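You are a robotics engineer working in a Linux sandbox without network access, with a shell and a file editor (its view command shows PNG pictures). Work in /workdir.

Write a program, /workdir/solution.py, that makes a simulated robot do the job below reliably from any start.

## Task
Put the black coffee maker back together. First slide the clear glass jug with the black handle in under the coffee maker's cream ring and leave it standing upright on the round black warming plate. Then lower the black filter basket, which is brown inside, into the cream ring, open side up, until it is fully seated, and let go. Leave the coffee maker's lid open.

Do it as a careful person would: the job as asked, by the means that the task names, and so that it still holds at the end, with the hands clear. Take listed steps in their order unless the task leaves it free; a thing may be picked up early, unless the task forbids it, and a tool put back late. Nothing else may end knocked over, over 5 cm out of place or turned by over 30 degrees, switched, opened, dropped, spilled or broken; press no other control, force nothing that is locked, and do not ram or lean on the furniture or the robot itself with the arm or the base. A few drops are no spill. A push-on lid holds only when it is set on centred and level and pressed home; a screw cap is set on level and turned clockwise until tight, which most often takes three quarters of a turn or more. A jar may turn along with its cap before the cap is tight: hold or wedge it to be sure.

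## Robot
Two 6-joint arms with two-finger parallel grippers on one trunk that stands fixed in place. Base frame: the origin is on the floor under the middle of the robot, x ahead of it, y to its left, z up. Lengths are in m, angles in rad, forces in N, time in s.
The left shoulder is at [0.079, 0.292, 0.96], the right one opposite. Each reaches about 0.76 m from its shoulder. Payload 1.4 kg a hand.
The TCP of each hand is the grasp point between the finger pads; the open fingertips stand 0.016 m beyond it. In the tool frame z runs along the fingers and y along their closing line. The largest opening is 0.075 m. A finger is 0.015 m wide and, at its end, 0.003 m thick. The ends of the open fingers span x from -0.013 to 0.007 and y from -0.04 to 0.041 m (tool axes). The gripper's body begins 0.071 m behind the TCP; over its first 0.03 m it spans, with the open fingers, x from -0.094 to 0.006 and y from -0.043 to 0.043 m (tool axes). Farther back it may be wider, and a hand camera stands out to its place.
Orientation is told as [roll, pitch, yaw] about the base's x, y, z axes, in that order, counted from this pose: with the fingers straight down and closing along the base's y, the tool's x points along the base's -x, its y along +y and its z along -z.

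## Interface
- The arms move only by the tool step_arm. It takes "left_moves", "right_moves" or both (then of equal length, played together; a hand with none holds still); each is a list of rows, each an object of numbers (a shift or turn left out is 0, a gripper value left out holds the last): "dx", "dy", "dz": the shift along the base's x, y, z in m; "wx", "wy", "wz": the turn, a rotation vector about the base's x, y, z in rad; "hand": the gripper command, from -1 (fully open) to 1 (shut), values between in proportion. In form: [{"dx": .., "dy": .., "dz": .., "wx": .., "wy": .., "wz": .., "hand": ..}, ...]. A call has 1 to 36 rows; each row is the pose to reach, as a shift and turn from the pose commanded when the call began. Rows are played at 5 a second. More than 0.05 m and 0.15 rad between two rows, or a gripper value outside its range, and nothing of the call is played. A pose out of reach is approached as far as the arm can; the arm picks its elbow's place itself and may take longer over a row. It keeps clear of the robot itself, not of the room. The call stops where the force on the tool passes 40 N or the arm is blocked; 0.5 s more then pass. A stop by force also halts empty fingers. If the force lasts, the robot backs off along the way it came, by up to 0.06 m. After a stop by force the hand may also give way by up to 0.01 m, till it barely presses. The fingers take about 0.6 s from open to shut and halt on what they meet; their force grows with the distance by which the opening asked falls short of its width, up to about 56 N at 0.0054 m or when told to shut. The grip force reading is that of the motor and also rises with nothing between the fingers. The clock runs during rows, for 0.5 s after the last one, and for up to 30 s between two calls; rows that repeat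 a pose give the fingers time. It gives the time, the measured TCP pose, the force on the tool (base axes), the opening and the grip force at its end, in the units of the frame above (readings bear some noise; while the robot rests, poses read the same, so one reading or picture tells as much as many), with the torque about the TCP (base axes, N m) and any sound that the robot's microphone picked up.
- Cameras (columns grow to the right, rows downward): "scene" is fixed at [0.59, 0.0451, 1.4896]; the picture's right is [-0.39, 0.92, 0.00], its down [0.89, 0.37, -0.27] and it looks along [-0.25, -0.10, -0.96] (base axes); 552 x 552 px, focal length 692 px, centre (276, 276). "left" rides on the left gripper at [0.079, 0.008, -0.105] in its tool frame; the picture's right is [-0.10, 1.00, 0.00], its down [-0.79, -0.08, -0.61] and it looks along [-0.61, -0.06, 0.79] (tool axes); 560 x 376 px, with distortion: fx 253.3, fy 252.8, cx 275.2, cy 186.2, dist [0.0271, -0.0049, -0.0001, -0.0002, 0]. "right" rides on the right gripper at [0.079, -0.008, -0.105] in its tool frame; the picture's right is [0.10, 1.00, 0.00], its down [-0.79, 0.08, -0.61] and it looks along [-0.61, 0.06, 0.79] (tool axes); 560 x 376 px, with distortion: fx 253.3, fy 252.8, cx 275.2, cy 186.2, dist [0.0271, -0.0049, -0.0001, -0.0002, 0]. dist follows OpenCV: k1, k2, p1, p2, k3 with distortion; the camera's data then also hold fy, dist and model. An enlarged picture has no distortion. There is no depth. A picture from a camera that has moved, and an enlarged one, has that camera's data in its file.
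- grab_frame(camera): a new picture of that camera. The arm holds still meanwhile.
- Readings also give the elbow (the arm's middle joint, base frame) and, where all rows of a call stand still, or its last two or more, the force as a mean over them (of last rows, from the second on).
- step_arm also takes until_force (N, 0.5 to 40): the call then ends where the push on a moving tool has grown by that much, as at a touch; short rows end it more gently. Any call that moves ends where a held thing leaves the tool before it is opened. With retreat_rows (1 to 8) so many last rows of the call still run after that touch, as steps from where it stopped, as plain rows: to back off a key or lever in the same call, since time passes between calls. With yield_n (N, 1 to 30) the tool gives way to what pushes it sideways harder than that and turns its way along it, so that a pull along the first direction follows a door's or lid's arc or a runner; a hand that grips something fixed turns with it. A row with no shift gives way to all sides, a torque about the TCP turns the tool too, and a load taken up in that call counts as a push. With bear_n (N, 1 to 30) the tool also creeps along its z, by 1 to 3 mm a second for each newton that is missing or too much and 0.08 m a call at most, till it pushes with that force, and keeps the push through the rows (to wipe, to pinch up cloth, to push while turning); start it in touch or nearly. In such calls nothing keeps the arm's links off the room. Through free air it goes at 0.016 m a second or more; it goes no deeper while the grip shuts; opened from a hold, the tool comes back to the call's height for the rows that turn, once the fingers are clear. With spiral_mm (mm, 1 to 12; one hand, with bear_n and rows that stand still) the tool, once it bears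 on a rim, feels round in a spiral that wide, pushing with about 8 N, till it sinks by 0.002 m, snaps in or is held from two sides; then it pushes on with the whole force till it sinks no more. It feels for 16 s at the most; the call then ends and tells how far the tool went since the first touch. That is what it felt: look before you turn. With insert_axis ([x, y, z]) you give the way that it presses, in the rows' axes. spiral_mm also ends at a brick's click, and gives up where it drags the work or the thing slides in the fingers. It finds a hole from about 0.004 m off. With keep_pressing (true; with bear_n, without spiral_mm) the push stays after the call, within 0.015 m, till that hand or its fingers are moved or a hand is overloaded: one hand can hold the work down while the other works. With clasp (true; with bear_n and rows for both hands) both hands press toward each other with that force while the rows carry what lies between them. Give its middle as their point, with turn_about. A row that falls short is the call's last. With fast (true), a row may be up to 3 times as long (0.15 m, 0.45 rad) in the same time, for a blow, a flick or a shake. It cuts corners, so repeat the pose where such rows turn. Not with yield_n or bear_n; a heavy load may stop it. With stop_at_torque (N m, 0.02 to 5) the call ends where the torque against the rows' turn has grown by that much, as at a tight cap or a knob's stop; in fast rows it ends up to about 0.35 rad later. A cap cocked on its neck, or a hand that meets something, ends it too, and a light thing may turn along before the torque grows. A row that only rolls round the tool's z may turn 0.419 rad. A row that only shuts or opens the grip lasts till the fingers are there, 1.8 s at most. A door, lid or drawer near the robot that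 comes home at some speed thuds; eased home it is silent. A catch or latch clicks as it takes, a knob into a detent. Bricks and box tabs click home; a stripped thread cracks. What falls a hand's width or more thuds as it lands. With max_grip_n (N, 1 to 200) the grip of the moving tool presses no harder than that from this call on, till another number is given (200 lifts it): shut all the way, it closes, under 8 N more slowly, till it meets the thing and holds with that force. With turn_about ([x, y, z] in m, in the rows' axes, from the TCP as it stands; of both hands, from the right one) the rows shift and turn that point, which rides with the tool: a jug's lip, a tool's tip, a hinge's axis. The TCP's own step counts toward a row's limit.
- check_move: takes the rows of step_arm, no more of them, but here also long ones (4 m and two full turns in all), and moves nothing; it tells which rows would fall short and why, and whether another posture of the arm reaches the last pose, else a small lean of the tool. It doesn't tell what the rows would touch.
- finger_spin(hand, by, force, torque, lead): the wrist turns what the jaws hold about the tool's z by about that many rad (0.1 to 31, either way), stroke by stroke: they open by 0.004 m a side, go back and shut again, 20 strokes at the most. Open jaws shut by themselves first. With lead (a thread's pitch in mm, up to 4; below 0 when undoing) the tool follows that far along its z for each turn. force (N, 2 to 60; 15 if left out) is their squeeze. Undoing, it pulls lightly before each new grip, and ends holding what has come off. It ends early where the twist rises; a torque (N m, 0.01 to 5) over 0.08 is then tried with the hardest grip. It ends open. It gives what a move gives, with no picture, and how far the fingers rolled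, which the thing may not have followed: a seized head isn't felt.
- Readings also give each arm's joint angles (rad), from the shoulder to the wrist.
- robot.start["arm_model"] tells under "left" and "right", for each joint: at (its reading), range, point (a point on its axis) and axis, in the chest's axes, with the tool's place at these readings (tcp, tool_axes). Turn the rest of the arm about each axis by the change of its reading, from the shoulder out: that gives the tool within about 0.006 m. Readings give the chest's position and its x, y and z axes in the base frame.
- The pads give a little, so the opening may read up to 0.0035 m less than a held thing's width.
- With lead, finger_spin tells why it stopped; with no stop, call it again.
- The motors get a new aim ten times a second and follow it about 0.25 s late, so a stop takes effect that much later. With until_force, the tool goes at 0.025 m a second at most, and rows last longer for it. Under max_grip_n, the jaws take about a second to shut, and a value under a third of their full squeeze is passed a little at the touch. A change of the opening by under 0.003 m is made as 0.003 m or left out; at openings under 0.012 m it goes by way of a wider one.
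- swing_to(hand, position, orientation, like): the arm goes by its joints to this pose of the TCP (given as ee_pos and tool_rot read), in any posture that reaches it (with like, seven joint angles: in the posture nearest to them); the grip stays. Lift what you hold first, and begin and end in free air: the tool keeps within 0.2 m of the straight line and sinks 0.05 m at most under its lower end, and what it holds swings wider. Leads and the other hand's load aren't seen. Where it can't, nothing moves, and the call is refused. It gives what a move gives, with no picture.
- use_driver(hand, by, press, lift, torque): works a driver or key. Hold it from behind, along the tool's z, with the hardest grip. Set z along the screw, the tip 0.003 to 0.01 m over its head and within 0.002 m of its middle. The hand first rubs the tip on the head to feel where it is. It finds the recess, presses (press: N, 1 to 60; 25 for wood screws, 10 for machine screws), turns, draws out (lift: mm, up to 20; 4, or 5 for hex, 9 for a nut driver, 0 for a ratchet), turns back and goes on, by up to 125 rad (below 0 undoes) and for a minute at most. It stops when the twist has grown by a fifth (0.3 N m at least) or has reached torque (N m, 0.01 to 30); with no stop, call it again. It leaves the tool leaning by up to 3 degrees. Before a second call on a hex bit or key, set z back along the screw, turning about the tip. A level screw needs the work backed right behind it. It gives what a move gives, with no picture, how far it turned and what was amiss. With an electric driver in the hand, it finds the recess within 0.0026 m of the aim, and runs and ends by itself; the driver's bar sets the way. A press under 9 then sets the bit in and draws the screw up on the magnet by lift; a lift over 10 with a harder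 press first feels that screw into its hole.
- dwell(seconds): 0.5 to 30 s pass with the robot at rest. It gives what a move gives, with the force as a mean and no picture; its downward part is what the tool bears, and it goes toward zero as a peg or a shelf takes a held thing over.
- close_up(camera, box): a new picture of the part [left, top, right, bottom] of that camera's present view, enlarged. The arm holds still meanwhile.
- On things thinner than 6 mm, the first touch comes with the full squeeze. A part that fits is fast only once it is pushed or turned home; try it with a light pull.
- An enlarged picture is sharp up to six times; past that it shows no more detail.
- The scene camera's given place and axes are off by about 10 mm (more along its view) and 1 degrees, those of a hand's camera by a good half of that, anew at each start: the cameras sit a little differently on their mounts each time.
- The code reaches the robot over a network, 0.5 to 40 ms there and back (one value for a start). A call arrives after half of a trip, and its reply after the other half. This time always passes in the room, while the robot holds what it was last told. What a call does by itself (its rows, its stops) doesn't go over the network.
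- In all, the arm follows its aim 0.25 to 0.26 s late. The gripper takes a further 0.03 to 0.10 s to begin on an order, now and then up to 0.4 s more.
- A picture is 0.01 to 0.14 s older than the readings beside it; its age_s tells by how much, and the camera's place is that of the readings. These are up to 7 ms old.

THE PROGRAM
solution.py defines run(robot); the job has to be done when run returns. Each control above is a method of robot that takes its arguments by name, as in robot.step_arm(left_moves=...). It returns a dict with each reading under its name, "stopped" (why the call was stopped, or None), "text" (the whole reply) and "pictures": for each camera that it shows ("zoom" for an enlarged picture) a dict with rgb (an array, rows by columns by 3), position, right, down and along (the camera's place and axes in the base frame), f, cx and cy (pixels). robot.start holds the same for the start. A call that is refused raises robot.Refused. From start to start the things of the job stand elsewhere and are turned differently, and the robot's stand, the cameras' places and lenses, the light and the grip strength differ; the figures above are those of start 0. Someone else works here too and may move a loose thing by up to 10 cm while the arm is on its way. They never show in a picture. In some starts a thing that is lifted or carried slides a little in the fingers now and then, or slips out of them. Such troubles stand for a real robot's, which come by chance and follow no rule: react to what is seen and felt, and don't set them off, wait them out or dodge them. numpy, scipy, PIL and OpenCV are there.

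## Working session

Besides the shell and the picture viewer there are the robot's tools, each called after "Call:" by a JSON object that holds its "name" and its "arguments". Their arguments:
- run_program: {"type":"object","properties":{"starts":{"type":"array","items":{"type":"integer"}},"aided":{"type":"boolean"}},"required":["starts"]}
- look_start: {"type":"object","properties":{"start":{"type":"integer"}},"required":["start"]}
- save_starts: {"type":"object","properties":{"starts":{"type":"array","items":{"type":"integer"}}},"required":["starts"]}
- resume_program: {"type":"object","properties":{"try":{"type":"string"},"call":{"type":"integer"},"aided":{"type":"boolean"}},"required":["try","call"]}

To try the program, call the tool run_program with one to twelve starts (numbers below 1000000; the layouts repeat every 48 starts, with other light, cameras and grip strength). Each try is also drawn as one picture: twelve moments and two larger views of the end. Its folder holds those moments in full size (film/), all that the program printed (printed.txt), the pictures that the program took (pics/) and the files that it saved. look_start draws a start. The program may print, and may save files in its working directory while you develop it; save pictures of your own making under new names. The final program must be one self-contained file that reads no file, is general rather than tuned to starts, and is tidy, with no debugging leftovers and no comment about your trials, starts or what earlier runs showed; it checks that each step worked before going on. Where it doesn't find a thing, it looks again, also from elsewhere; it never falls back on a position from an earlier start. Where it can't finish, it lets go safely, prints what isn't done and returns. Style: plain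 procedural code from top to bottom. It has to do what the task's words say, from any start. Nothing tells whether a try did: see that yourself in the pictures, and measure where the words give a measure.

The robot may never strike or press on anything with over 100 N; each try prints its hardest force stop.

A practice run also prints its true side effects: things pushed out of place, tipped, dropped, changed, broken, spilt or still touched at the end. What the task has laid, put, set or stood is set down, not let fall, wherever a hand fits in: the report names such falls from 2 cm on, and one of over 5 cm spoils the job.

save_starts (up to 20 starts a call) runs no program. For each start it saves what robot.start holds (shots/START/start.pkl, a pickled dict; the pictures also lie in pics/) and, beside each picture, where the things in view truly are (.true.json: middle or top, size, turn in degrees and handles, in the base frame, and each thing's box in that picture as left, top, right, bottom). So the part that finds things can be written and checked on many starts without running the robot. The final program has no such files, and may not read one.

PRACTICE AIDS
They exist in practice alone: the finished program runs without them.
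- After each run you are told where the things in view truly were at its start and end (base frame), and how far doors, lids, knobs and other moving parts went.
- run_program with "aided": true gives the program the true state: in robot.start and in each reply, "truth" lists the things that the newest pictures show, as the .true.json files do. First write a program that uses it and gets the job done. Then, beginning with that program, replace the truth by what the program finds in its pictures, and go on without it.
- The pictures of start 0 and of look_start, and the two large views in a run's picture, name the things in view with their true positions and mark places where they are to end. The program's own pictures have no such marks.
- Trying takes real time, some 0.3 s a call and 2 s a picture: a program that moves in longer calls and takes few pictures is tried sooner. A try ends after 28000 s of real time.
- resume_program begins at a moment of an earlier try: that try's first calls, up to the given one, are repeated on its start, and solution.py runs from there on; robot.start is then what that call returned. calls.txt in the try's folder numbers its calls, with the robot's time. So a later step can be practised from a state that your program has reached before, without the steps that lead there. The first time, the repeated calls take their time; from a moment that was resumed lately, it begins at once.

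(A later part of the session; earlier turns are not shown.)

View /workdir/view/o.png

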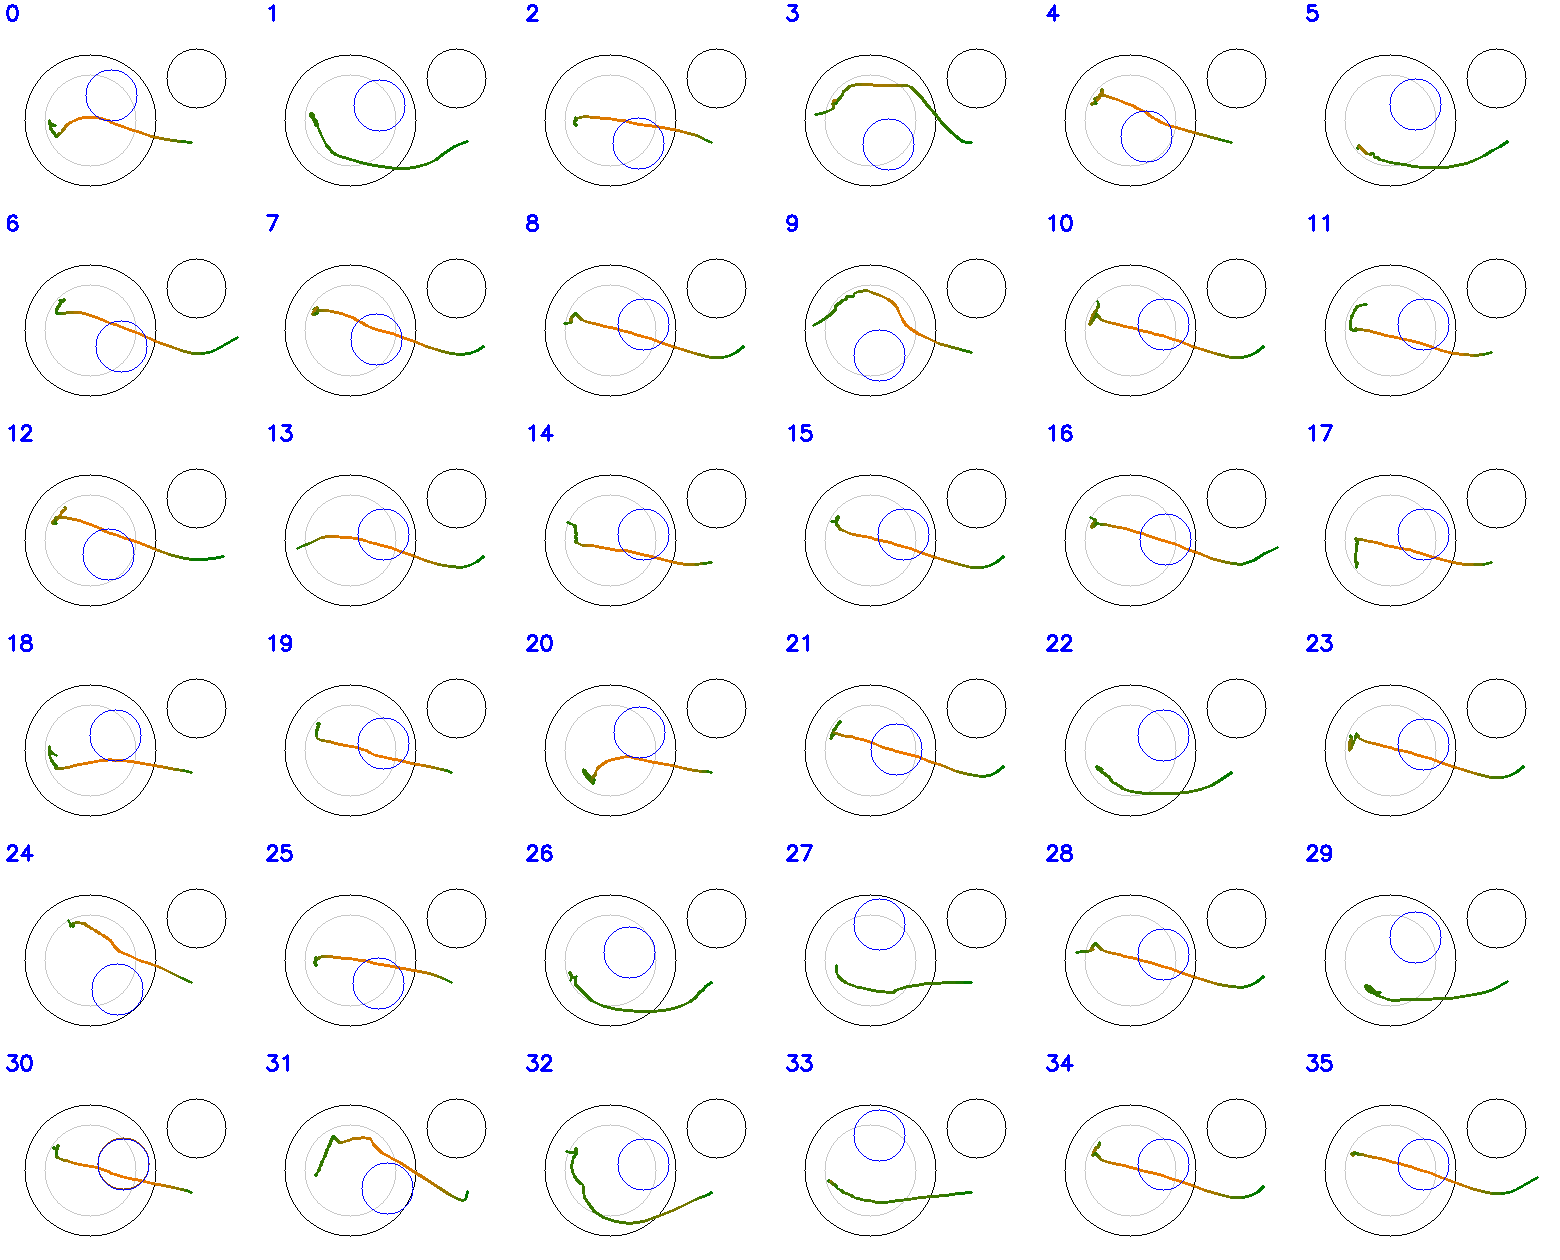

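```bash
cd /workdir; wc -l src/*.py; cat src/p4_plan.py
```

```text
  148 src/p1_frames.py
  145 src/p2_shapes.py
  459 src/p3_see.py
  333 src/p4_plan.py
  370 src/p5_move.py
 1455 total


# ---------------------------------------------------------------- reach and clearance

def distance(name, points):
    """From points in a thing's frame to its solids."""
    x0, x1, y, z0, z1, r = np.array(SOLIDS[name], "f").T
    points = points.astype("f")[..., None]
    dx = abs(points[..., 0, :] - (x0 + x1) / 2) - (x1 - x0) / 2 + r
    dy = abs(points[..., 1, :]) - y + r
    dz = abs(points[..., 2, :] - (z0 + z1) / 2) - (z1 - z0) / 2
    flat = np.sqrt(dx.clip(0) ** 2 + dy.clip(0) ** 2) + np.maximum(dx, dy).clip(None, 0) - r
    return (np.sqrt(flat.clip(0) ** 2 + dz.clip(0) ** 2) + np.maximum(flat, dz).clip(None, 0)).min(-1)


def obstacles(s, *without):
    return {name: pose(s, name) for name in things(s) if name not in without and not s.parent[name]}


def clearances(around, centres, radii):
    """From sets of balls to the fixed things and to the loose ones, which are to be given a wider berth."""
    least = np.ones(centres.shape[:-2] + (2,))
    for name, T in around.items():
        k = int(name in LOOSE)
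        least[..., k] = np.minimum(least[..., k], (distance(name, put(inv(T), centres)) - radii).min(-1))
    return least * (1, 0.7)


def leeway(around, centres, radii):
    """How far balls are inside the space taken to be free: near the shoulders, and from there to the tables."""
    flat = centres[..., :2]
    inside = [0.4 - np.linalg.norm(flat - (0.08, y), axis=-1) for y in (-0.29, 0.29)]
    for end in (T[:2, 3] for name, T in around.items() if name in ("table", "machine", "ring")):
        nearest = (flat @ end / (end @ end)).clip(0, 1)[..., None] * end
        inside.append(0.25 - np.linalg.norm(flat - nearest, axis=-1))
    return (np.max(inside, 0) - radii).min(-1)


def arm_balls(arm, moved):
    elbow, cuff, motor, wrist = (put(moved[i], p[None]) for i, p in
                                 ((1, arm.point[2]), (2, arm.point[3]), (3, arm.point[4]), (3, arm.wrist)))
    forearm = elbow + np.array([[0.2], [0.4], [0.6], [0.8]]) * (cuff - elbow)
    return np.concatenate([forearm, cuff, wrist, cuff + motor - wrist], -2), np.array([0.03] * 4 + [0.043, 0.044, 0.049])


def hand_balls(width):
    return np.r_[finger_balls(width), BALLS["palm"]]


def moved_balls(T, balls):
    return np.c_[put(T, balls[:, :3]), balls[:, 3]]


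def loaded_balls(name, grasp):
    return np.r_[hand_balls(0.015), moved_balls(inv(grasp), BALLS[name])]


def occupied(s, hand, T, balls):
    """Balls that cover an arm with its tool at T, and the given ones that ride on the tool."""
    arm = s.arm[hand]
    return np.r_[np.c_[arm_balls(arm, links(arm, joints_for(arm, T)))], moved_balls(T, balls)]


def joints(s, hand, T):
    """The joint readings at which the tool truly is at T."""
    arm = s.arm[hand]
    q = joints_for(arm, nudged(T, -tool_error(hand, s.x))) - s.x[SLOT[hand]]
    return arm.at + (q - arm.at) / (1 + s.x[SLOT[hand + " slope"]])


def margins(s, hand, T, around, balls, other=None):
    """For a stack of tool poses, what is left (in metres or the like) to the joints' ends, to the robot's
    body, to the fixed things, to the loose ones and to the unknown room.
    other: balls of the other arm to stay away from."""
    arm = s.arm[hand]
    q = np.array([joints_for(arm, T), joints(s, hand, T)])
    left = np.ones((len(T), 5))
    left[:, 0] = np.min([0.16 * (q - arm.range[:, 0]).min(2), 0.16 * (arm.range[:, 1] - q).min(2),
                         0.07 * (q[..., 2] - 0.45), 0.16 * (2.65 - q[..., 2])], (0, 1))
    k = left[:, 0] > 0
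    limbs, sizes = arm_balls(arm, links(arm, q[:, k]))
    centres, radii = np.concatenate([*limbs, put(T[k], balls[:, :3])], 1), np.r_[sizes, sizes, balls[:, 3]]
    left[k, 1] = 2 * ((distance("body", centres) - radii).min(1) - 0.045)
    left[k, 2:4] = clearances(around, centres, radii)
    left[k, 4] = 0.02 + leeway(around, centres, radii)
    if other is not None:
        for ball, radius in zip(centres.swapaxes(0, 1), radii):
            left[k, 1] = np.minimum(left[k, 1], (cdist(ball, other[:, :3]) - other[:, 3]).min(1) - radius - 0.04)
    left[:, 1] -= s.caution
    return left


def penalty(left):
    return ((0.03 - left).clip(0) / 0.02) ** 2


def strain(left):
    """The cost of having these margins; infinite where one is too small."""
    return np.where(left.min(-1) > 0.005, penalty(left).sum(-1), np.inf)


def hazards(s, poses):
    """For a carried thing's poses along a way: how far it is out over the table's edge, and higher than at both ends."""
    height = poses[..., 2, 3] - poses[..., [0, -1], 2, 3].max(-1, keepdims=True)
    return np.stack([2 * np.tanh((gap(poses, pose(s, "table")) - 0.1) / 0.04), 18 * height], -1).clip(0)


def route(s, hand, start, goal, balls, around, other, grasp=None):
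    """Tool poses of a clear way from start to goal, or None; a thing held by the grasp is kept upright.
    The straight way is bent by sine waves in x, y, z and yaw, improved step by step from several first guesses."""
    arm, t = s.arm[hand], np.linspace(0, 1, 29)[:, None]
    way = tool_pose(arm, (1 - t) * joints_for(arm, start) + t * joints_for(arm, goal))
    way[:, :3, 3] = (1 - t) * start[:3, 3] + t * goal[:3, 3]
    if grasp is not None:
        up = way[:, :3, :3] @ grasp[2, :3]
        way[:, :3, :3] = turn(np.cross(up, unit((1 - t) * up[0] + t * up[-1]))) @ way[:, :3, :3]
    waves = np.sin(np.pi * t * np.arange(1, 7))
    wanted = (0.03, 0.03, 0.04 if grasp is None else 0.03, 0.03, 0.03)
    stiffness = np.repeat(300 * np.arange(1, 7) ** 2, 4)
    probes = 0.003 * np.r_[np.zeros((1, 4)), np.eye(4)][:, None, None]
    plain = np.array([(0, 0, 0, 0), (0, 0, 0.12, 0), (-0.08, 0, 0, 0)])
    for first in (plain, s.random.normal((0, 0, 0.08, 0), 0.08, (8, 4))):
        sizes = np.zeros((len(first), 6, 4))
        sizes[:, 0] = first
        for stride in np.geomspace(0.05, 0.001, 18):
            bend = waves @ sizes + probes
            ways = frame(way[:, :3, 3] + bend[..., :3], turn(Z, 4 * bend[..., 3]) @ way[:, :3, :3])
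            left = margins(s, hand, ways.reshape(-1, 4, 4), around, balls, other).reshape(*bend.shape[:3], 5)
            lack = 1.5 * (1 - left / wanted).clip(0) + 200 * (0.014 - left).clip(0)
            if grasp is not None:
                lack = np.concatenate([lack, hazards(s, ways @ inv(grasp))], -1)
            gain = np.einsum("tk,dntm->nkdtm", waves, (lack[1:] - lack[0]) / 0.003).reshape(len(first), 24, -1)
            lack, flat = lack[0].reshape(len(first), -1, 1), sizes.reshape(len(first), -1, 1)
            cost = (lack ** 2).sum((1, 2)) + flat[..., 0] ** 2 @ stiffness
            change = np.linalg.solve(gain @ gain.swapaxes(1, 2) + np.diag(stiffness),
                                     gain @ lack + stiffness[:, None] * flat).reshape(sizes.shape)
            sizes -= change * stride / np.maximum(stride, np.linalg.norm(change, axis=(1, 2), keepdims=True))
        clear = (left[0] > np.minimum(left[0, 0, 0] - 0.002 + 0.04 * t, (left[0, 0, -1] - 0.002).clip(0, 0.008))).all((1, 2))
        if clear.any():
            return ways[0, clear][cost[clear].argmin()]
    if DEBUG: no_route(s, hand, ways[0, cost.argmin()], left[0, cost.argmin()], other, grasp)
    return None


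def other_arm(s, hand):
    other = OTHER[hand]
    name = held(s, other)
    return occupied(s, other, pose(s, other), loaded_balls(name, grip(s, name)) if name else hand_balls(OPEN))


def empty_route(s, hand, goal, width, other):
    return route(s, hand, pose(s, hand), goal, hand_balls(width), obstacles(s), other)


def loaded_route(s, hand, name, grasp, start, goal, other):
    """The tool's way for carrying a thing, held by this grasp, from one of its poses to another."""
    return route(s, hand, start @ grasp, goal @ grasp, loaded_balls(name, grasp), obstacles(s, name), other, grasp)


def lookouts(s, hand, target, keep_off, azimuths=np.arange(-90, 91, 15) * DEG):
    """Tool poses from which the hand's camera has a good view of the target, best first."""
    azimuth, pitch, far = grid(azimuths, np.arange(40, 91, 10) * DEG, np.arange(0.26, 0.63, 0.04))
    R = pointing(azimuth, pitch)
    mount = s.base[hand + " camera"]
    sight = R @ mount[:3, :3] @ unit(np.array([0, -0.33, 1]))
    T = frame(target - far[:, None] * sight - R @ mount[:3, 3], R)
    left = margins(s, hand, T, obstacles(s), hand_balls(OPEN), keep_off) - (0, 0, 0.03, 0.02, 0)
    along = ((target - keep_off[:, :3]) @ sight.T).clip(0.05, far)
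    aside = np.linalg.norm(target - along[..., None] * sight - keep_off[:, None, :3], axis=-1) - keep_off[:, 3:]
    cost = strain(left) + 10 * far + 30 * (0.08 - aside.min(0)).clip(0) + 2 * abs(pitch - 65 * DEG)
    return T[np.argsort(cost)[:np.isfinite(cost).sum()]]


# ---------------------------------------------------------------- choosing grasps and places

def wall_grasps(azimuths, radius, height, lean, cost):
    """Pinches of a round wall from above; the hand slants along the wall."""
    return [(frame(radius * heading(a) + height * Z, turn(heading(a - np.pi / 2), lean) @ pointing(a + side, p * DEG)),
             0.055 * Z, cost + (0.4 if p < 55 else 0))
            for a in np.array(azimuths) * DEG for side in (-np.pi / 2, np.pi / 2) for p in (48, 62, 76)]


def make_grasps():
    """Rows of the tool's pose in the thing's frame, the shift from there that frees the fingers, and a cost."""
    jug = [(frame((0.092, 0, 0.085), pointing(np.pi, p * DEG)), away, 0.0)
           for p in (20, 25, 30) for away in (0.06 * Z, 0.04 * X + 0.015 * Z)]
    jug += [(frame((0.091, 0, z), pointing(np.pi, p * DEG)), 0.055 * Z, 0.0)
            for p, z in ((40, 0.09), (52, 0.095), (64, 0.099))]
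    jug += wall_grasps((60, 90, 120, 150, 210, 240, 270, 300), 0.052, 0.122, 12 * DEG, 1.0)
    basket = wall_grasps(range(60, 301, 30), 0.05, 0.083, 0.0, 0.0)
    return {name: [np.array(column) for column in zip(*rows)] for name, rows in (("jug", jug), ("basket", basket))}


GRASPS = make_grasps()
OPEN = 0.075
GAPE = 0.044        # opening of the fingers on their way to a grasp and from it
LIFT = 0.02         # how high a thing is lifted off the table
HOVER = 0.011       # how high the jug's foot is over the plate while it slides in
DEAD_END = 20       # cost of a spot from which a thing cannot be carried into the machine
LEAVE = {"jug": 0.04 * X, "basket": 0.05 * Z}       # the hand's way out after letting go in the machine


def in_machine(s, name):
    """Whether the jug is at least partly under the ring, or the basket in it."""
    return gap(pose(s, name), pose(s, "machine")) < {"jug": 0.12, "basket": 0.05}[name]


def lifted(s, name):
    """A standing thing's pose after it has been lifted."""
    if name == "jug" and in_machine(s, name):
        return upright((*pose(s, name)[:2, 3], HEIGHT["machine"] + HOVER), yaw_of(pose(s, name)))
    return raised(pose(s, name), LIFT)


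def tool_costs(s, hand, name, tools):
    """Cost of passing through sets of tool poses (..., steps, 4, 4), the thing itself left aside."""
    flat = tools.reshape(-1, *tools.shape[-3:])
    cost, around = np.zeros(len(flat)), obstacles(s, name)
    for step in range(flat.shape[1]):
        k = np.isfinite(cost)
        cost[k] += strain(margins(s, hand, flat[k, step], around, hand_balls(GAPE))) / flat.shape[1]
    return cost.reshape(tools.shape[:-3])


def load_costs(s, name, poses, *without):
    balls = BALLS[name]
    return strain(clearances(obstacles(s, name, *without), put(poses, balls[:, :3]), balls[:, 3]))


def grasp_costs(s, hand, name, spots, above, grasps, away):
    """Cost of taking a thing from each spot to the pose above it, or the other way, with each grasp."""
    ways = np.broadcast_arrays(spots[:, None], spots[:, None] @ frame(away), above[:, None])
    return tool_costs(s, hand, name, np.stack(ways, 2) @ grasps[:, None])


def table_spots(s, name):
    """Poses in which a thing could stand on the table, and the cost of each."""
    table = pose(s, "table")
    x, y, yaw = grid(*[np.arange(-2, 3) * 0.042] * 2, np.arange(0, 360, 15) * DEG)
    spots = upright(table[:3, 3] + np.c_[x, y, 0 * x], yaw)
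    cost = load_costs(s, name, spots, "table", "stand") + 3 * gap(spots, pose(s, name)) + 40 * (x * x + y * y)
    k = np.isfinite(cost) & (np.hypot(x, y) < 0.1)
    return spots[k], cost[k]


def home_costs(s, hand, name, grasps):
    """The ways of a thing into the machine (its poses, step by step) and the cost of each with each grasp."""
    machine, now = pose(s, "machine"), pose(s, name)
    if name == "jug":
        side, yaw, way_in = grid((-1, 1), np.arange(30, 81, 5) * DEG, np.arange(-45, 46, 15) * DEG)
        yaw = side * yaw
        steps = np.stack([r * heading(way_in) + HOVER * Z for r in (0.16, 0.105, 0.05, 0)] + [0 * heading(yaw)], 1)
    else:
        yaw = np.arange(-110, 111, 10) * DEG
        steps = np.multiply.outer(SEAT[name] + np.array([0.078, 0.025, 0]), Z)[None]
    ways = machine @ upright(steps, yaw[:, None])
    cost = 0.3 * abs(yaw) + 4 * (gap(ways[:, 0], now) - gap(ways[:, 0], now).min())
    if in_machine(s, name):
        ways, cost = ways[:, -2:], 3 * abs(wrap(yaw_of(ways[:, 0]) - yaw_of(now)))
    else:
        cost += load_costs(s, name, ways[:, :-1], "machine", "stand").mean(1) + load_costs(s, name, ways[:, 0])
    passed = np.concatenate([ways, ways[:, -1:] @ frame(LEAVE[name])], 1)
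    return ways, tool_costs(s, hand, name, passed[:, None] @ grasps[:, None]) + cost[:, None]


def plan(s, name):
    """The next carry of a thing: (cost, hand, grasp number, spot). Spot None means into the machine; otherwise
    it is stood elsewhere on the table: where it can be taken better or, as the basket, leaves room for the jug."""
    grasps, away, liking = (column.copy() for column in GRASPS[name])
    take = {h: s.tried[name, h].copy() for h in HANDS}
    holder, early = s.parent[name], name == "basket" and not in_machine(s, "jug")
    for h in HANDS:
        if holder:
            grasps[s.grasp_number] = grip(s, name)
            take[h] += np.where((np.arange(len(grasps)) == s.grasp_number) & (h == holder), 0, np.inf)
        else:
            take[h] += liking + grasp_costs(s, h, name, pose(s, name)[None], lifted(s, name)[None], grasps, away)[0]
    home = {h: home_costs(s, h, name, grasps)[1].min(0) for h in HANDS}
    options = [(np.inf if early else (take[h] + home[h]).min(), h, (take[h] + home[h]).argmin(), None) for h in HANDS]
    spots, stand = table_spots(s, name)
    if early:
        for other, room in (("jug", 0.17), ("machine", 0.3), ("basket", 0.05)):
            stand += 100 * (room - gap(spots, pose(s, other))).clip(0)
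    if len(spots) and min(option[0] for option in options) > 3.5:
        there = {h: np.full((len(spots), len(grasps)), np.inf) for h in HANDS}
        for h in HANDS:
            k = np.isfinite(np.minimum(take[h], home[h]))
            there[h][:, k] = grasp_costs(s, h, name, spots, raised(spots, LIFT), grasps[k], away[k])
        onward = np.min([(there[h] + liking + home[h]).min(1) for h in HANDS], 0)
        for h in HANDS:
            total = take[h] + there[h] + (2.5 + stand + np.minimum(onward, DEAD_END))[:, None]
            spot, number = np.unravel_index(total.argmin(), total.shape)
            options.append((total.min(), h, number, spots[spot]))
    return min(options, key=lambda option: option[0])


def delivery(s, hand, name, grasp, start, spot, other):
    """The last steps of a thing to a spot or into the machine and the tool's way to the first of them, or None."""
    if spot is None:
        ways, cost = home_costs(s, hand, name, grasp[None])
        ways = ways[np.argsort(cost[:, 0])[:min(3, np.isfinite(cost).sum())]]
    else:
        ways = [np.array([raised(spot, LIFT), spot])]
    for steps in ways:
        if spot is None and in_machine(s, name):
            return steps, np.array([start, steps[0]]) @ grasp
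        way = loaded_route(s, hand, name, grasp, start, raised(steps[0], 0.004), other)
        if way is not None:
            return steps, way
    return None


def resting_place(s, name):
    """The nearest spot on the table for a held thing, the tool's poses for standing it there and the last of them
    in the thing's frame; or None. If it hangs so askew that the hand cannot right it, the lowest point of its foot
    is set down first, and it is let swing upright about that."""
    hand, now, held_as = s.parent[name], pose(s, name), grip(s, name)
    meant, away = (column[s.grasp_number] for column in GRASPS[name][:2])
    foot = FOOT[name] * heading(np.arange(0, 360, 15) * DEG)
    spots, cost = table_spots(s, name)
    cost += 20 * gap(spots, now) + 2 * abs(wrap(yaw_of(spots) - yaw_of(now))) + s.random.uniform(0, 1, len(spots))
    best, least = None, np.inf
    for swing in (0, angle_about(held_as[:3, 1], held_as[:3, 2], meant[:3, 2])):
        grasps = swung(held_as, np.linspace(0, swing, 5))
        leaning = frame(R=(grasps[-1] @ inv(grasps))[:, :3, :3])
        lowest = foot[put(leaning[0], foot)[:, 2].argmin()]
        leaning = frame(lowest) @ leaning @ frame(-lowest)
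        tools = np.array([raised(leaning[0], LIFT) @ held_as, *(leaning @ grasps), frame(away) @ grasps[-1]])
        total = cost + bool(swing) + 3 * tool_costs(s, hand, name, spots[:, None] @ tools)
        total += 3 * load_costs(s, name, spots @ raised(leaning[0], LIFT))
        if total.min(initial=np.inf) < least:
            best, least = (spots[total.argmin()], spots[total.argmin()] @ tools[:-1], grasps[-1]), total.min()
    return best
```

```bash
cd /workdir; cat src/p5_move.py
```

```text
# ---------------------------------------------------------------- moving and looking

FRICTION = np.array([0.003, 0.009, 0.0055, 0.0055, 0.0045, 0.004])      # how far each joint trails its command
STIFFNESS = np.array([80, 80, 80, 10, 10, 10])      # N m per rad
WEIGHT = {"jug": 3.4, "basket": 1.0}


class Setback(Exception):
    """A step did not go as planned; the job goes on from what is seen next."""


def finger_order(width):
    return 1 - 2 * width / OPEN


def apart(a, b):
    """Distance and angle between two poses."""
    return np.linalg.norm(a[:3, 3] - b[:3, 3]), np.linalg.norm(rotvec(a[:3, :3].T @ b[:3, :3]))


def step(s, hand, rows, **options):
    """One call of step_arm, after which the readings and the doubt about the arm's play are renewed."""
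    before = readings(s, hand)
    reply = s.robot.step_arm(**{hand + "_moves": rows}, **options)
    s.read.update(reply)
    k, kept = SLOT[hand + " play"], np.exp(-np.linalg.norm(readings(s, hand) - before) / 0.8)
    s.x[k] *= kept
    s.cov[k, :] *= kept
    s.cov[:, k] *= kept
    loosen(s, hand + " play", PLAY * np.sqrt(1 - kept ** 2))
    if reply["stopped"]:
        s.friction[hand] = np.zeros(6)
        raise Setback(reply["stopped"])


def command(s, hand, q, weight):
    """The tool pose to ask for so that the joints come to rest at q under the weight of the held thing."""
    arm, name = s.arm[hand], held(s, hand)
    moved = links(arm, q)
    centre = put(moved[-1] @ arm.tool @ (inv(grip(s, name)) if name else np.eye(4)), 0.06 * Z[None])[0]
    levers = [np.cross(centre - put(T, p[None])[0], -Z) @ T[:3, :3] @ axis
              for T, p, axis in zip(moved, arm.point, arm.axis)]
    return tool_pose(arm, q - weight * np.array(levers) / STIFFNESS)


def glide(s, hand, poses, pace=0.012, width=None, weight=None):
    """Move the tool through true poses, at most `pace` metres a row, making up for friction and sag.
    On the way the fingers go to `width`, and the hand takes up or hands over a load till it bears `weight`."""
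    arm = s.arm[hand]
    way = np.r_[[readings(s, hand)], joints(s, hand, np.array(poses))].clip(*arm.range.T)
    tools = tool_pose(arm, way)
    spans = np.array([apart(a, b) for a, b in zip(tools, tools[1:])]) / (pace, min(3.5 * pace, 0.08))
    passed = np.r_[0, np.cumsum(spans.max(1) + 1e-6)]
    weight = s.weight[hand] if weight is None else weight
    t = np.linspace(0, 1, int(1.3 * passed[-1] + abs(weight - s.weight[hand])) + 2)[1:]
    path = np.stack([np.interp(passed[-1] * (t - 0.04 * np.sin(2 * np.pi * t)), passed, q) for q in way.T], 1)
    for part in np.array_split(path, 1 + len(path) // 34):
        last, lead, rows = readings(s, hand), s.friction[hand], []
        origin = command(s, hand, last + lead, s.weight[hand])
        for q in [*part, part[-1]]:
            last, lead = q, np.clip(lead + 4 * (q - last), -FRICTION, FRICTION)
            s.weight[hand] += np.clip(weight - s.weight[hand], -1, 1)
            T = command(s, hand, q + lead, s.weight[hand])
            shift = np.r_[T[:3, 3] - origin[:3, 3], rotvec(T[:3, :3] @ origin[:3, :3].T)]
            rows.append(dict(zip(("dx", "dy", "dz", "wx", "wy", "wz"), shift.tolist())))
        if width is not None:
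            rows[0]["hand"] = finger_order(width)
        step(s, hand, rows)
        s.friction[hand] = np.clip(last + lead - readings(s, hand), -FRICTION, FRICTION)
        short, askew = apart(tool_pose(arm, last), tool_pose(arm, readings(s, hand)))
        if DEBUG: moved(s, hand, last, len(rows))
        if held(s, hand):
            check_hold(s, hand, held(s, hand))
        if short > 0.04 or askew > 0.2:
            s.caution = min(s.caution + 0.01, 0.03)
            raise Setback(f"the {hand} arm fell {short:.3f} m short")


def settle(s, hand, T, within=0.002, tries=4):
    """Bring the tool to a pose close by, correcting until the readings say that it is there."""
    for _ in range(tries):
        short, askew = apart(pose(s, hand), T)
        if short < within and askew < 6 * within:
            break
        glide(s, hand, [T])


def fingers(s, hand, width, force=200):
    step(s, hand, [{"hand": finger_order(width)}] * 4, max_grip_n=force)


def look(s, hand):
    return digest(s, hand, s.robot.grab_frame(camera=hand)["pictures"][hand])


def go_to_lookout(s, hand, poses):
    """Take an empty hand to one of the best of these poses, or else back beside its shoulder."""
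    side = 1 if hand == "left" else -1
    for T in [*poses[:1], *poses[4:30:12], frame((0.28, 0.33 * side, 0.86), pointing(-0.4 * side, 70 * DEG))]:
        way = empty_route(s, hand, T, OPEN, other_arm(s, hand))
        if way is not None:
            glide(s, hand, way[1:], 0.03, OPEN)
            return


def look_around(s, hand, target, attempt):
    """Look at a point from high up; each attempt does so from another side."""
    if not held(s, hand):
        inward = 1 if hand == "right" else -1
        azimuths = inward * (np.array([-15, 0, 15]) + (30, 65, 0, 45)[attempt % 4]) * DEG
        poses = lookouts(s, hand, target, other_arm(s, hand), azimuths)
        go_to_lookout(s, hand, poses[poses[:, 2, 3] > 0.72])
    return look(s, hand)


def survey(s):
    """Look with both hands until the machine, the tables, the basket and the jug are seen. Returns what is not."""
    unseen = set(LOOSE)
    for attempt in range(4):
        for hand, name in (("right", "table"), ("left", "machine")):
            name = next((n for n in (name, "machine", "ring") if n in s.base), None)
            ahead = np.array([0.5, 0.12 if hand == "left" else -0.12, 0.48])
            target = (pose(s, name)[:3, 3] + ahead) / 2 if name else ahead
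            shares = look_around(s, hand, target + 0.07 * Z, attempt)
            unseen -= {n for n in LOOSE if (shares[n] or 0) > (0.55 if in_place(s, n) else 0.62)}
        missing = [name for name in ("machine", "table", "stand") if name not in s.base] + sorted(unseen)
        if not missing and min(s.turn_seen.values()) > 6:
            break
    return missing


# ---------------------------------------------------------------- the steps of the job

def in_place(s, name):
    if not {name, "machine"} <= set(obstacles(s)):
        return False
    T = inv(pose(s, "machine")) @ pose(s, name)
    allowed = 0.015 if name == "jug" and in_place(s, "basket") else 0.008
    return np.hypot(*T[:2, 3]) < allowed and abs(T[2, 3] - SEAT[name]) < 0.004 and tilt_of(T) < 4 * DEG


def stand_by(s, hand, target, tools, balls):
    """Bring the idle hand to where it sees a thing at the target pose and is out of the other hand's way."""
    keep_off = np.concatenate([occupied(s, OTHER[hand], T, balls) for T in tools])
    go_to_lookout(s, hand, lookouts(s, hand, target[:3, 3] + 0.06 * Z, keep_off))


def look_for_change(s, hand, name, needed=True):
    """Look, and raise a setback unless the loose things still stand where they were and the named one is seen."""
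    were = {n: pose(s, n) for n in obstacles(s) if n in LOOSE}
    share = look(s, hand)[name]
    for n, was in were.items():
        shift, angle = apart(was, pose(s, n))
        if shift > 0.018 or angle > 15 * DEG:
            raise Setback(f"the {n} is not where it was")
    if (share or 0) < 0.55 and (needed or share is not None):
        raise Setback(f"the {name} is not seen where it was")


def check_hold(s, hand, name):
    if not 0.0015 < opening(s, hand) < 0.022:
        raise Setback(f"the {name} is not in the fingers")


def look_at_load(s, hand, name, both=True):
    shares = [look(s, h)[name] or 0 for h in ((OTHER[hand], hand) if both else (hand,))]
    if max(shares) < 0.55:
        raise Setback(f"the {name} is not seen in the fingers")


def approach(s, hand, name, before, other):
    """The empty hand's way to a pose that is given in a thing's frame."""
    way = empty_route(s, hand, pose(s, name) @ before, GAPE, other)
    if way is None:
        raise Setback(f"no clear way to the {name}")
    return way


def take(s, hand, name, number):
    """Grasp a thing and lift it a little."""
    grasp = GRASPS[name][0][number]
    before = frame(GRASPS[name][1][number]) @ grasp
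    way = approach(s, hand, name, before, other_arm(s, hand))
    far = np.nonzero(np.linalg.norm(way[:, :3, 3] - way[-1, :3, 3], axis=1) > 0.06)[0]
    if len(far) > 1:
        glide(s, hand, way[1:far[-1] + 1], 0.03, GAPE)
        look_for_change(s, hand, name, False)
        way = approach(s, hand, name, before, other_arm(s, hand))
    glide(s, hand, way[1:], 0.02, GAPE)
    look_for_change(s, hand, name)
    settle(s, hand, pose(s, name) @ before, 0.004)
    s.trail[hand] = [pose(s, hand)]
    glide(s, hand, [pose(s, name) @ grasp])
    look_for_change(s, hand, name)
    settle(s, hand, pose(s, name) @ grasp)
    fingers(s, hand, 0.0)
    check_hold(s, hand, name)
    goal = lifted(s, name)
    assume(s, name, inv(pose(s, hand)) @ pose(s, name), np.repeat([0.003, 3 * DEG], 3), hand)
    s.trail[hand], s.grasp_number = [], number
    glide(s, hand, [goal @ grip(s, name)], 0.008, weight=WEIGHT[name])
    look_at_load(s, hand, name)
    if not has_slid(s, name):
        settle(s, hand, goal @ grip(s, name), 0.006, 2)


def has_slid(s, name):
    """Whether the fingers have come so far towards the rim, or round the handle, that the hold is poor."""
    meant, now = GRASPS[name][0][s.grasp_number], grip(s, name)
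    return now[2, 3] - meant[2, 3] > 0.012 or np.linalg.norm(now[2, :3] - meant[2, :3]) > 20 * DEG


def bring(s, hand, name, way, needed=True):
    """Take the held thing along a way of the tool, in stretches, with a look at it after each."""
    stretch = np.cumsum(np.linalg.norm(np.diff(way[:, :3, 3], axis=0), axis=1))
    stretch = (stretch / (stretch[-1] + 1e-6) * np.ceil(stretch[-1] / 0.13)).astype(int)
    held_as = grip(s, name)
    for k in np.unique(stretch):
        if k > stretch[0]:
            share = look(s, hand)[name] or 0
            shift, angle = apart(held_as, grip(s, name))
            if shift > 0.012 or angle > 8 * DEG or (needed and share < 0.5):
                raise Setback(f"the {name} has slid in the fingers")
        glide(s, hand, way[1:][stretch == k], 0.02)


def let_go(s, hand, name, T, away):
    """Set the held thing down at T, open the fingers and draw them away."""
    settle(s, hand, raised(T, 0.005) @ grip(s, name), 0.002, 3)
    glide(s, hand, [raised(T, -0.001) @ grip(s, name)], 0.004)
    glide(s, hand, [raised(T, -0.001) @ grip(s, name)], weight=0.0)
    here = pose(s, name)
    fingers(s, hand, GAPE)
    assume(s, name, upright((*here[:2, 3], T[2, 3]), yaw_of(here)), standing(0.004, 4 * DEG))
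    if name == "basket" and in_machine(s, name):
        loosen(s, name, np.repeat([0.003, 4 * DEG], 3))
    out = frame(T[:3, :3] @ away) @ pose(s, hand)
    s.trail[hand] = [out]
    glide(s, hand, [out])
    settle(s, hand, out, 0.006, 1)
    s.trail[hand] = []
    look(s, hand)
    look(s, OTHER[hand])


def deliver(s, hand, name, spot):
    """Carry the held thing to a spot on the table or, without one, into the machine, and leave it there."""
    found = delivery(s, hand, name, grip(s, name), pose(s, name), spot, other_arm(s, hand))
    if found is None:
        raise Setback(f"no clear way for the {name}")
    anchor = "machine" if spot is None else "table"
    steps = inv(pose(s, anchor)) @ found[0]
    bring(s, hand, name, found[1])
    if spot is None:
        tools = [pose(s, hand), *(found[0] @ grip(s, name))]
        stand_by(s, OTHER[hand], found[0][-1], tools, loaded_balls(name, grip(s, name)))
    for k, T in enumerate(steps[:-1]):
        if k:
            s.trail[hand].append(pose(s, hand))
            glide(s, hand, [pose(s, anchor) @ T @ grip(s, name)])
        look_at_load(s, hand, name, k in (0, len(steps) - 2))
        tools = pose(s, anchor) @ steps[k:] @ grip(s, name)
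        if margins(s, hand, tools, obstacles(s, name), hand_balls(GAPE)).min() < -0.002:
            raise Setback(f"the {name} cannot be set down as it is held now")
        settle(s, hand, tools[0], 0.003)
    let_go(s, hand, name, pose(s, anchor) @ steps[-1], LEAVE[name] if spot is None else GRASPS[name][1][s.grasp_number])


def put_aside(s, name):
    """Stand a held thing on the table nearby, even if it cannot be seen."""
    hand = s.parent[name]
    go_to_lookout(s, OTHER[hand], [])
    found = resting_place(s, name)
    if found is None:
        raise Setback(f"there is no room to set the {name} down")
    spot, tools, grasp = found
    held_as = grip(s, name)
    way = loaded_route(s, hand, name, held_as, pose(s, name), tools[0] @ inv(held_as), other_arm(s, hand))
    if way is None:
        raise Setback(f"no clear way to set the {name} down")
    bring(s, hand, name, way, False)
    if apart(held_as, grasp)[1] > 3 * DEG:
        glide(s, hand, [raised(tools[1], -0.005)], 0.006, weight=WEIGHT[name] / 2)
        fingers(s, hand, 0.0, 15)
        glide(s, hand, raised(tools[2:], -0.003), 0.008)
        fingers(s, hand, 0.0)
        assume(s, name, inv(grasp), np.repeat([0.002, 2 * DEG], 3), hand)
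        slacken(s, name, 2.5)
    look(s, hand)
    let_go(s, hand, name, spot, GRASPS[name][1][s.grasp_number])


def carry(s, name):
    """Carry a thing one stage further: to a better spot on the table, or into the machine.
    While the jug has no way in, every other carry moves the basket aside instead."""
    cost, hand, number, spot = plan(s, name)
    blocked = cost > DEAD_END and name == "jug" and not s.parent[name] and not any(in_machine(s, n) for n in LOOSE)
    s.making_room = blocked and not s.making_room
    if s.making_room:
        name, (cost, hand, number, spot) = "basket", plan(s, "basket")
    if DEBUG: planned(s, name, cost, hand, number, spot)
    if not np.isfinite(cost):
        if s.parent[name]:
            return put_aside(s, name)
        raise Setback(f"there is no way to carry the {name}")
    s.tried[name, hand][number] += 0.6
    if s.parent[name]:
        grasp, start, way_there = grip(s, name), pose(s, name), []
    else:
        grasp, start = GRASPS[name][0][number], lifted(s, name)
        way_there = approach(s, hand, name, frame(GRASPS[name][1][number]) @ grasp, None)[::3]
    found = delivery(s, hand, name, grasp, start, spot, None)
    if found is None:
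        raise Setback(f"no clear way for the {name}")
    steps, way = found
    stand_by(s, OTHER[hand], start, [*way_there, *way[::3], *(steps @ grasp)], loaded_balls(name, grasp))
    if not s.parent[name]:
        look_for_change(s, OTHER[hand], name, False)
        take(s, hand, name, number)
    if has_slid(s, name) and not in_machine(s, name):
        return put_aside(s, name)
    return deliver(s, hand, name, spot)


def back_off(s):
    """After a setback, take the hands out of close quarters the way they came, and open the empty ones."""
    for hand in HANDS:
        name, trail = held(s, hand), s.trail[hand]
        s.trail[hand] = []
        if name and opening(s, hand) < 0.0015:
            here = pose(s, name)
            away = LEAVE[name] if in_machine(s, name) else 0.05 * Z
            level = HEIGHT["machine"] + SEAT[name] if in_machine(s, name) else HEIGHT[name]
            assume(s, name, upright((*here[:2, 3], level), yaw_of(here)), standing(0.01, 10 * DEG))
            trail, s.weight[hand] = [frame(here[:3, :3] @ away) @ pose(s, hand)], 0.0
        if not held(s, hand) and opening(s, hand) < GAPE - 0.005:
            fingers(s, hand, GAPE)
        if trail:
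            glide(s, hand, trail[::-1])


def run(robot):
    s = new_state(robot)
    if DEBUG: begin(s)
    for hand in HANDS:
        digest(s, hand, robot.start["pictures"][hand])
    missing, searches = [], 0
    for attempts_left in range(26, 0, -1):
        try:
            back_off(s)
            missing = survey(s)
            searches = searches + 1 if missing else 0
            to_do = [name for name in ("jug", "basket") if not in_place(s, name)]
            in_hand = [name for name in LOOSE if s.parent.get(name)]
            give_up = searches > 2 or attempts_left < 5
            if in_hand and (give_up or missing):
                put_aside(s, in_hand[0])
            elif give_up or not to_do:
                break
            elif not missing:
                carry(s, (in_hand + to_do)[0])
        except (Setback, robot.Refused) as why:
            print("Setback:", why)
            if DEBUG: log("Setback:", why)
    if missing:
        print("Not seen:", ", ".join(missing))
    to_do = [name for name in ("jug", "basket") if not in_place(s, name)]
    print("Not done, as not in the coffee maker: " + ", ".join(to_do) if to_do else "Done.")
```

```bash
cd /workdir; cat dev/rt.sh dev/fk.sh; cat dev/fakerun.py; cat dev/ed.py; cat dev/build.py; ls dev
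```

```text
export OMP_NUM_THREADS=1; cd /workdir; (python dev/routes.py "range($1,$1+18)" view/r1.png > /tmp/a.txt 2>&1 & python dev/routes.py "range($1+18,$1+36)" view/r2.png > /tmp/b.txt 2>&1; wait); grep -v Done /tmp/a.txt /tmp/b.txt -h | tr -d "'[]," | cut -c1-200; python -c "
import cv2,numpy as np
cv2.imwrite('/workdir/view/o.png',np.vstack([cv2.imread(f'/workdir/view/r{i}.png') for i in (1,2)]))"
export OMP_NUM_THREADS=1; (python /workdir/dev/fakerun.py "range($1,$2,2)" > /tmp/a.txt 2>&1 & python /workdir/dev/fakerun.py "range($1+1,$2,2)" > /tmp/b.txt 2>&1; wait); cat /tmp/a.txt /tmp/b.txt | tr '\n' ' ' | sed -E 's/rows [0-9]+ /\n/g' | sed 's/Setback: //g' | sort -n > /tmp/c.txt; grep -cE "Done" /tmp/c.txt; grep -E "NOROUTE|Not|no |Error" /tmp/c.txt | tr -s ' '| cut -c1-${3:-420}
# kinematic dry run: belief = truth, no vision
exec(open('/workdir/dev/lib.py').read())
DEBUG=1
class Refused(Exception): pass
class Fake:
    Refused=Refused
    def __init__(me,n): me.start=start(n);me.n=0;me.rows=0
    def step_arm(me,**kw):
        s=me.s;kw.pop('max_grip_n',0);(k,rows),=kw.items();h=k.split('_')[0];me.n+=1;me.rows+=len(rows)
        last=np.zeros(6)
        for r in rows:
            v=np.array([r.get(a,0) for a in ('dx','dy','dz','wx','wy','wz')])
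            if np.linalg.norm(v[:3]-last[:3])>.05 or np.linalg.norm(rotvec(turn(v[3:])@turn(last[3:]).T))>.15: raise Refused('row too long')
            last=v
        T=tool_pose(s.arm[h],readings(s,h));T=frame(T[:3,3]+v[:3],turn(v[3:])@T[:3,:3])
        q=np.zeros(7);q[JOINTS]=joints_for(s.arm[h],T);out={h+'_joint angles':q,'stopped':None}
        for r in rows:
            if 'hand' in r: out[h+'_grip_width']=max(.01,(1-r['hand'])/2*.075)
        return out
    def grab_frame(me,camera): return dict(pictures={camera:None})
FRICTION=np.zeros(6);STIFFNESS=np.full(6,1e9)
def digest(s,h,p): return dict(jug=.9,basket=.9)
def begin(s):
    s.robot.s=s
    for n,T in WORLD.items(): assume(s,n,T,standing(.001,.01));s.turn_seen[n]=50
def moved(*a): pass
def log(*a): pass
def planned(s,name,cost,hand,number,spot):
    if number is None: return
    T = GRASPS[name][0][number]
    print(f'[{name[0]} {cost:.1f} {hand[0]} az{np.degrees(np.arctan2(T[1,3],T[0,3])):.0f} p{np.degrees(np.arcsin(-T[2,2])):.0f}', ']' if spot is None else f'-> {((spot-pose(s,"table"))[:2,3]*100).round().astype(int)} {yaw_of(spot)/DEG:.0f}]',end=' ')
def no_route(s, hand, way, left, other, up):
    print('\n   NOROUTE', hand, 'load' if up is not None else 'empty', other is not None, 'from', way[0,:3,3].round(2), (left[0]*1e3).clip(None,99).astype(int), 'to', way[-1,:3,3].round(2), (left[-1]*1e3).clip(None,99).astype(int), 'min', (left.min(0)*1e3).clip(None,99).astype(int), left.argmin(0))
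def layout(n):
    W=world(truth(n%36))
    if n<36: return W
    g=np.random.default_rng(n);name=LOOSE[g.integers(2)];oth=[k for k in LOOSE if k!=name][0]
    while True:
        T=frame(heading(np.array(g.uniform(0,7)))*g.uniform(.03,.1))@W[name]@upright((0,0,0),g.normal(0,.4))
        B=BALLS[name]
        if gap(T,W['table'])<.115 and (clearances({oth:W[oth],'machine':W['machine']},put(T,B[:,:3]),B[:,3])/(1,.7)).min()>.004: W[name]=T;return W
if __name__=='__main__':
    for n in eval(sys.argv[1]):
        WORLD=layout(n);t=time.time();r=Fake(n%36);print(n,end=' ');run(r);print('   ',f'{time.time()-t:.0f}s calls {r.n} rows {r.rows}',flush=True)
def sub(path, pairs):
    path='/workdir/'+path;s=open(path).read()
    for a,b in pairs:
        assert s.count(a)==1,(path,a,s.count(a))
        s=s.replace(a,b)
    open(path,'w').write(s)
def redefine(path, name, text):
    import re
    path='/workdir/'+path;s=open(path).read()
    m=re.search(r'(?ms)^def %s\(.*?(?=^\n\n\S|\Z)'%name,s);assert m,name
    open(path,'w').write(s[:m.start()]+text.strip('\n')+'\n'+s[m.end():])
import glob,sys,re
s=''.join(open(f).read() for f in sorted(glob.glob('/workdir/src/p[0-9]_*.py')))
if 'final' in sys.argv: s=re.sub(r'(?m)^ *if DEBUG.*\n','',s)
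else: s+=open('/workdir/dev/debug.py').read()
open('/workdir/solution.py','w').write(s);compile(s,'solution.py','exec');print(s.count('\n'),'lines')
ba.py
ba2.py
build.py
cams0.pkl
check.py
common.py
debug.py
dims1.pkl
dims2.pkl
dims3.pkl
draw.py
ed.py
err.py
fakerun.py
fing.pkl
fing.py
fit1.py
fk.sh
geo.py
ident.py
kin.py
lib.py
lying.py
mot.py
outs.py
probe.py
probe2.py
rect.py
routes.py
rt.sh
shapes.py
sum.py
swings.py
testhead.py
```

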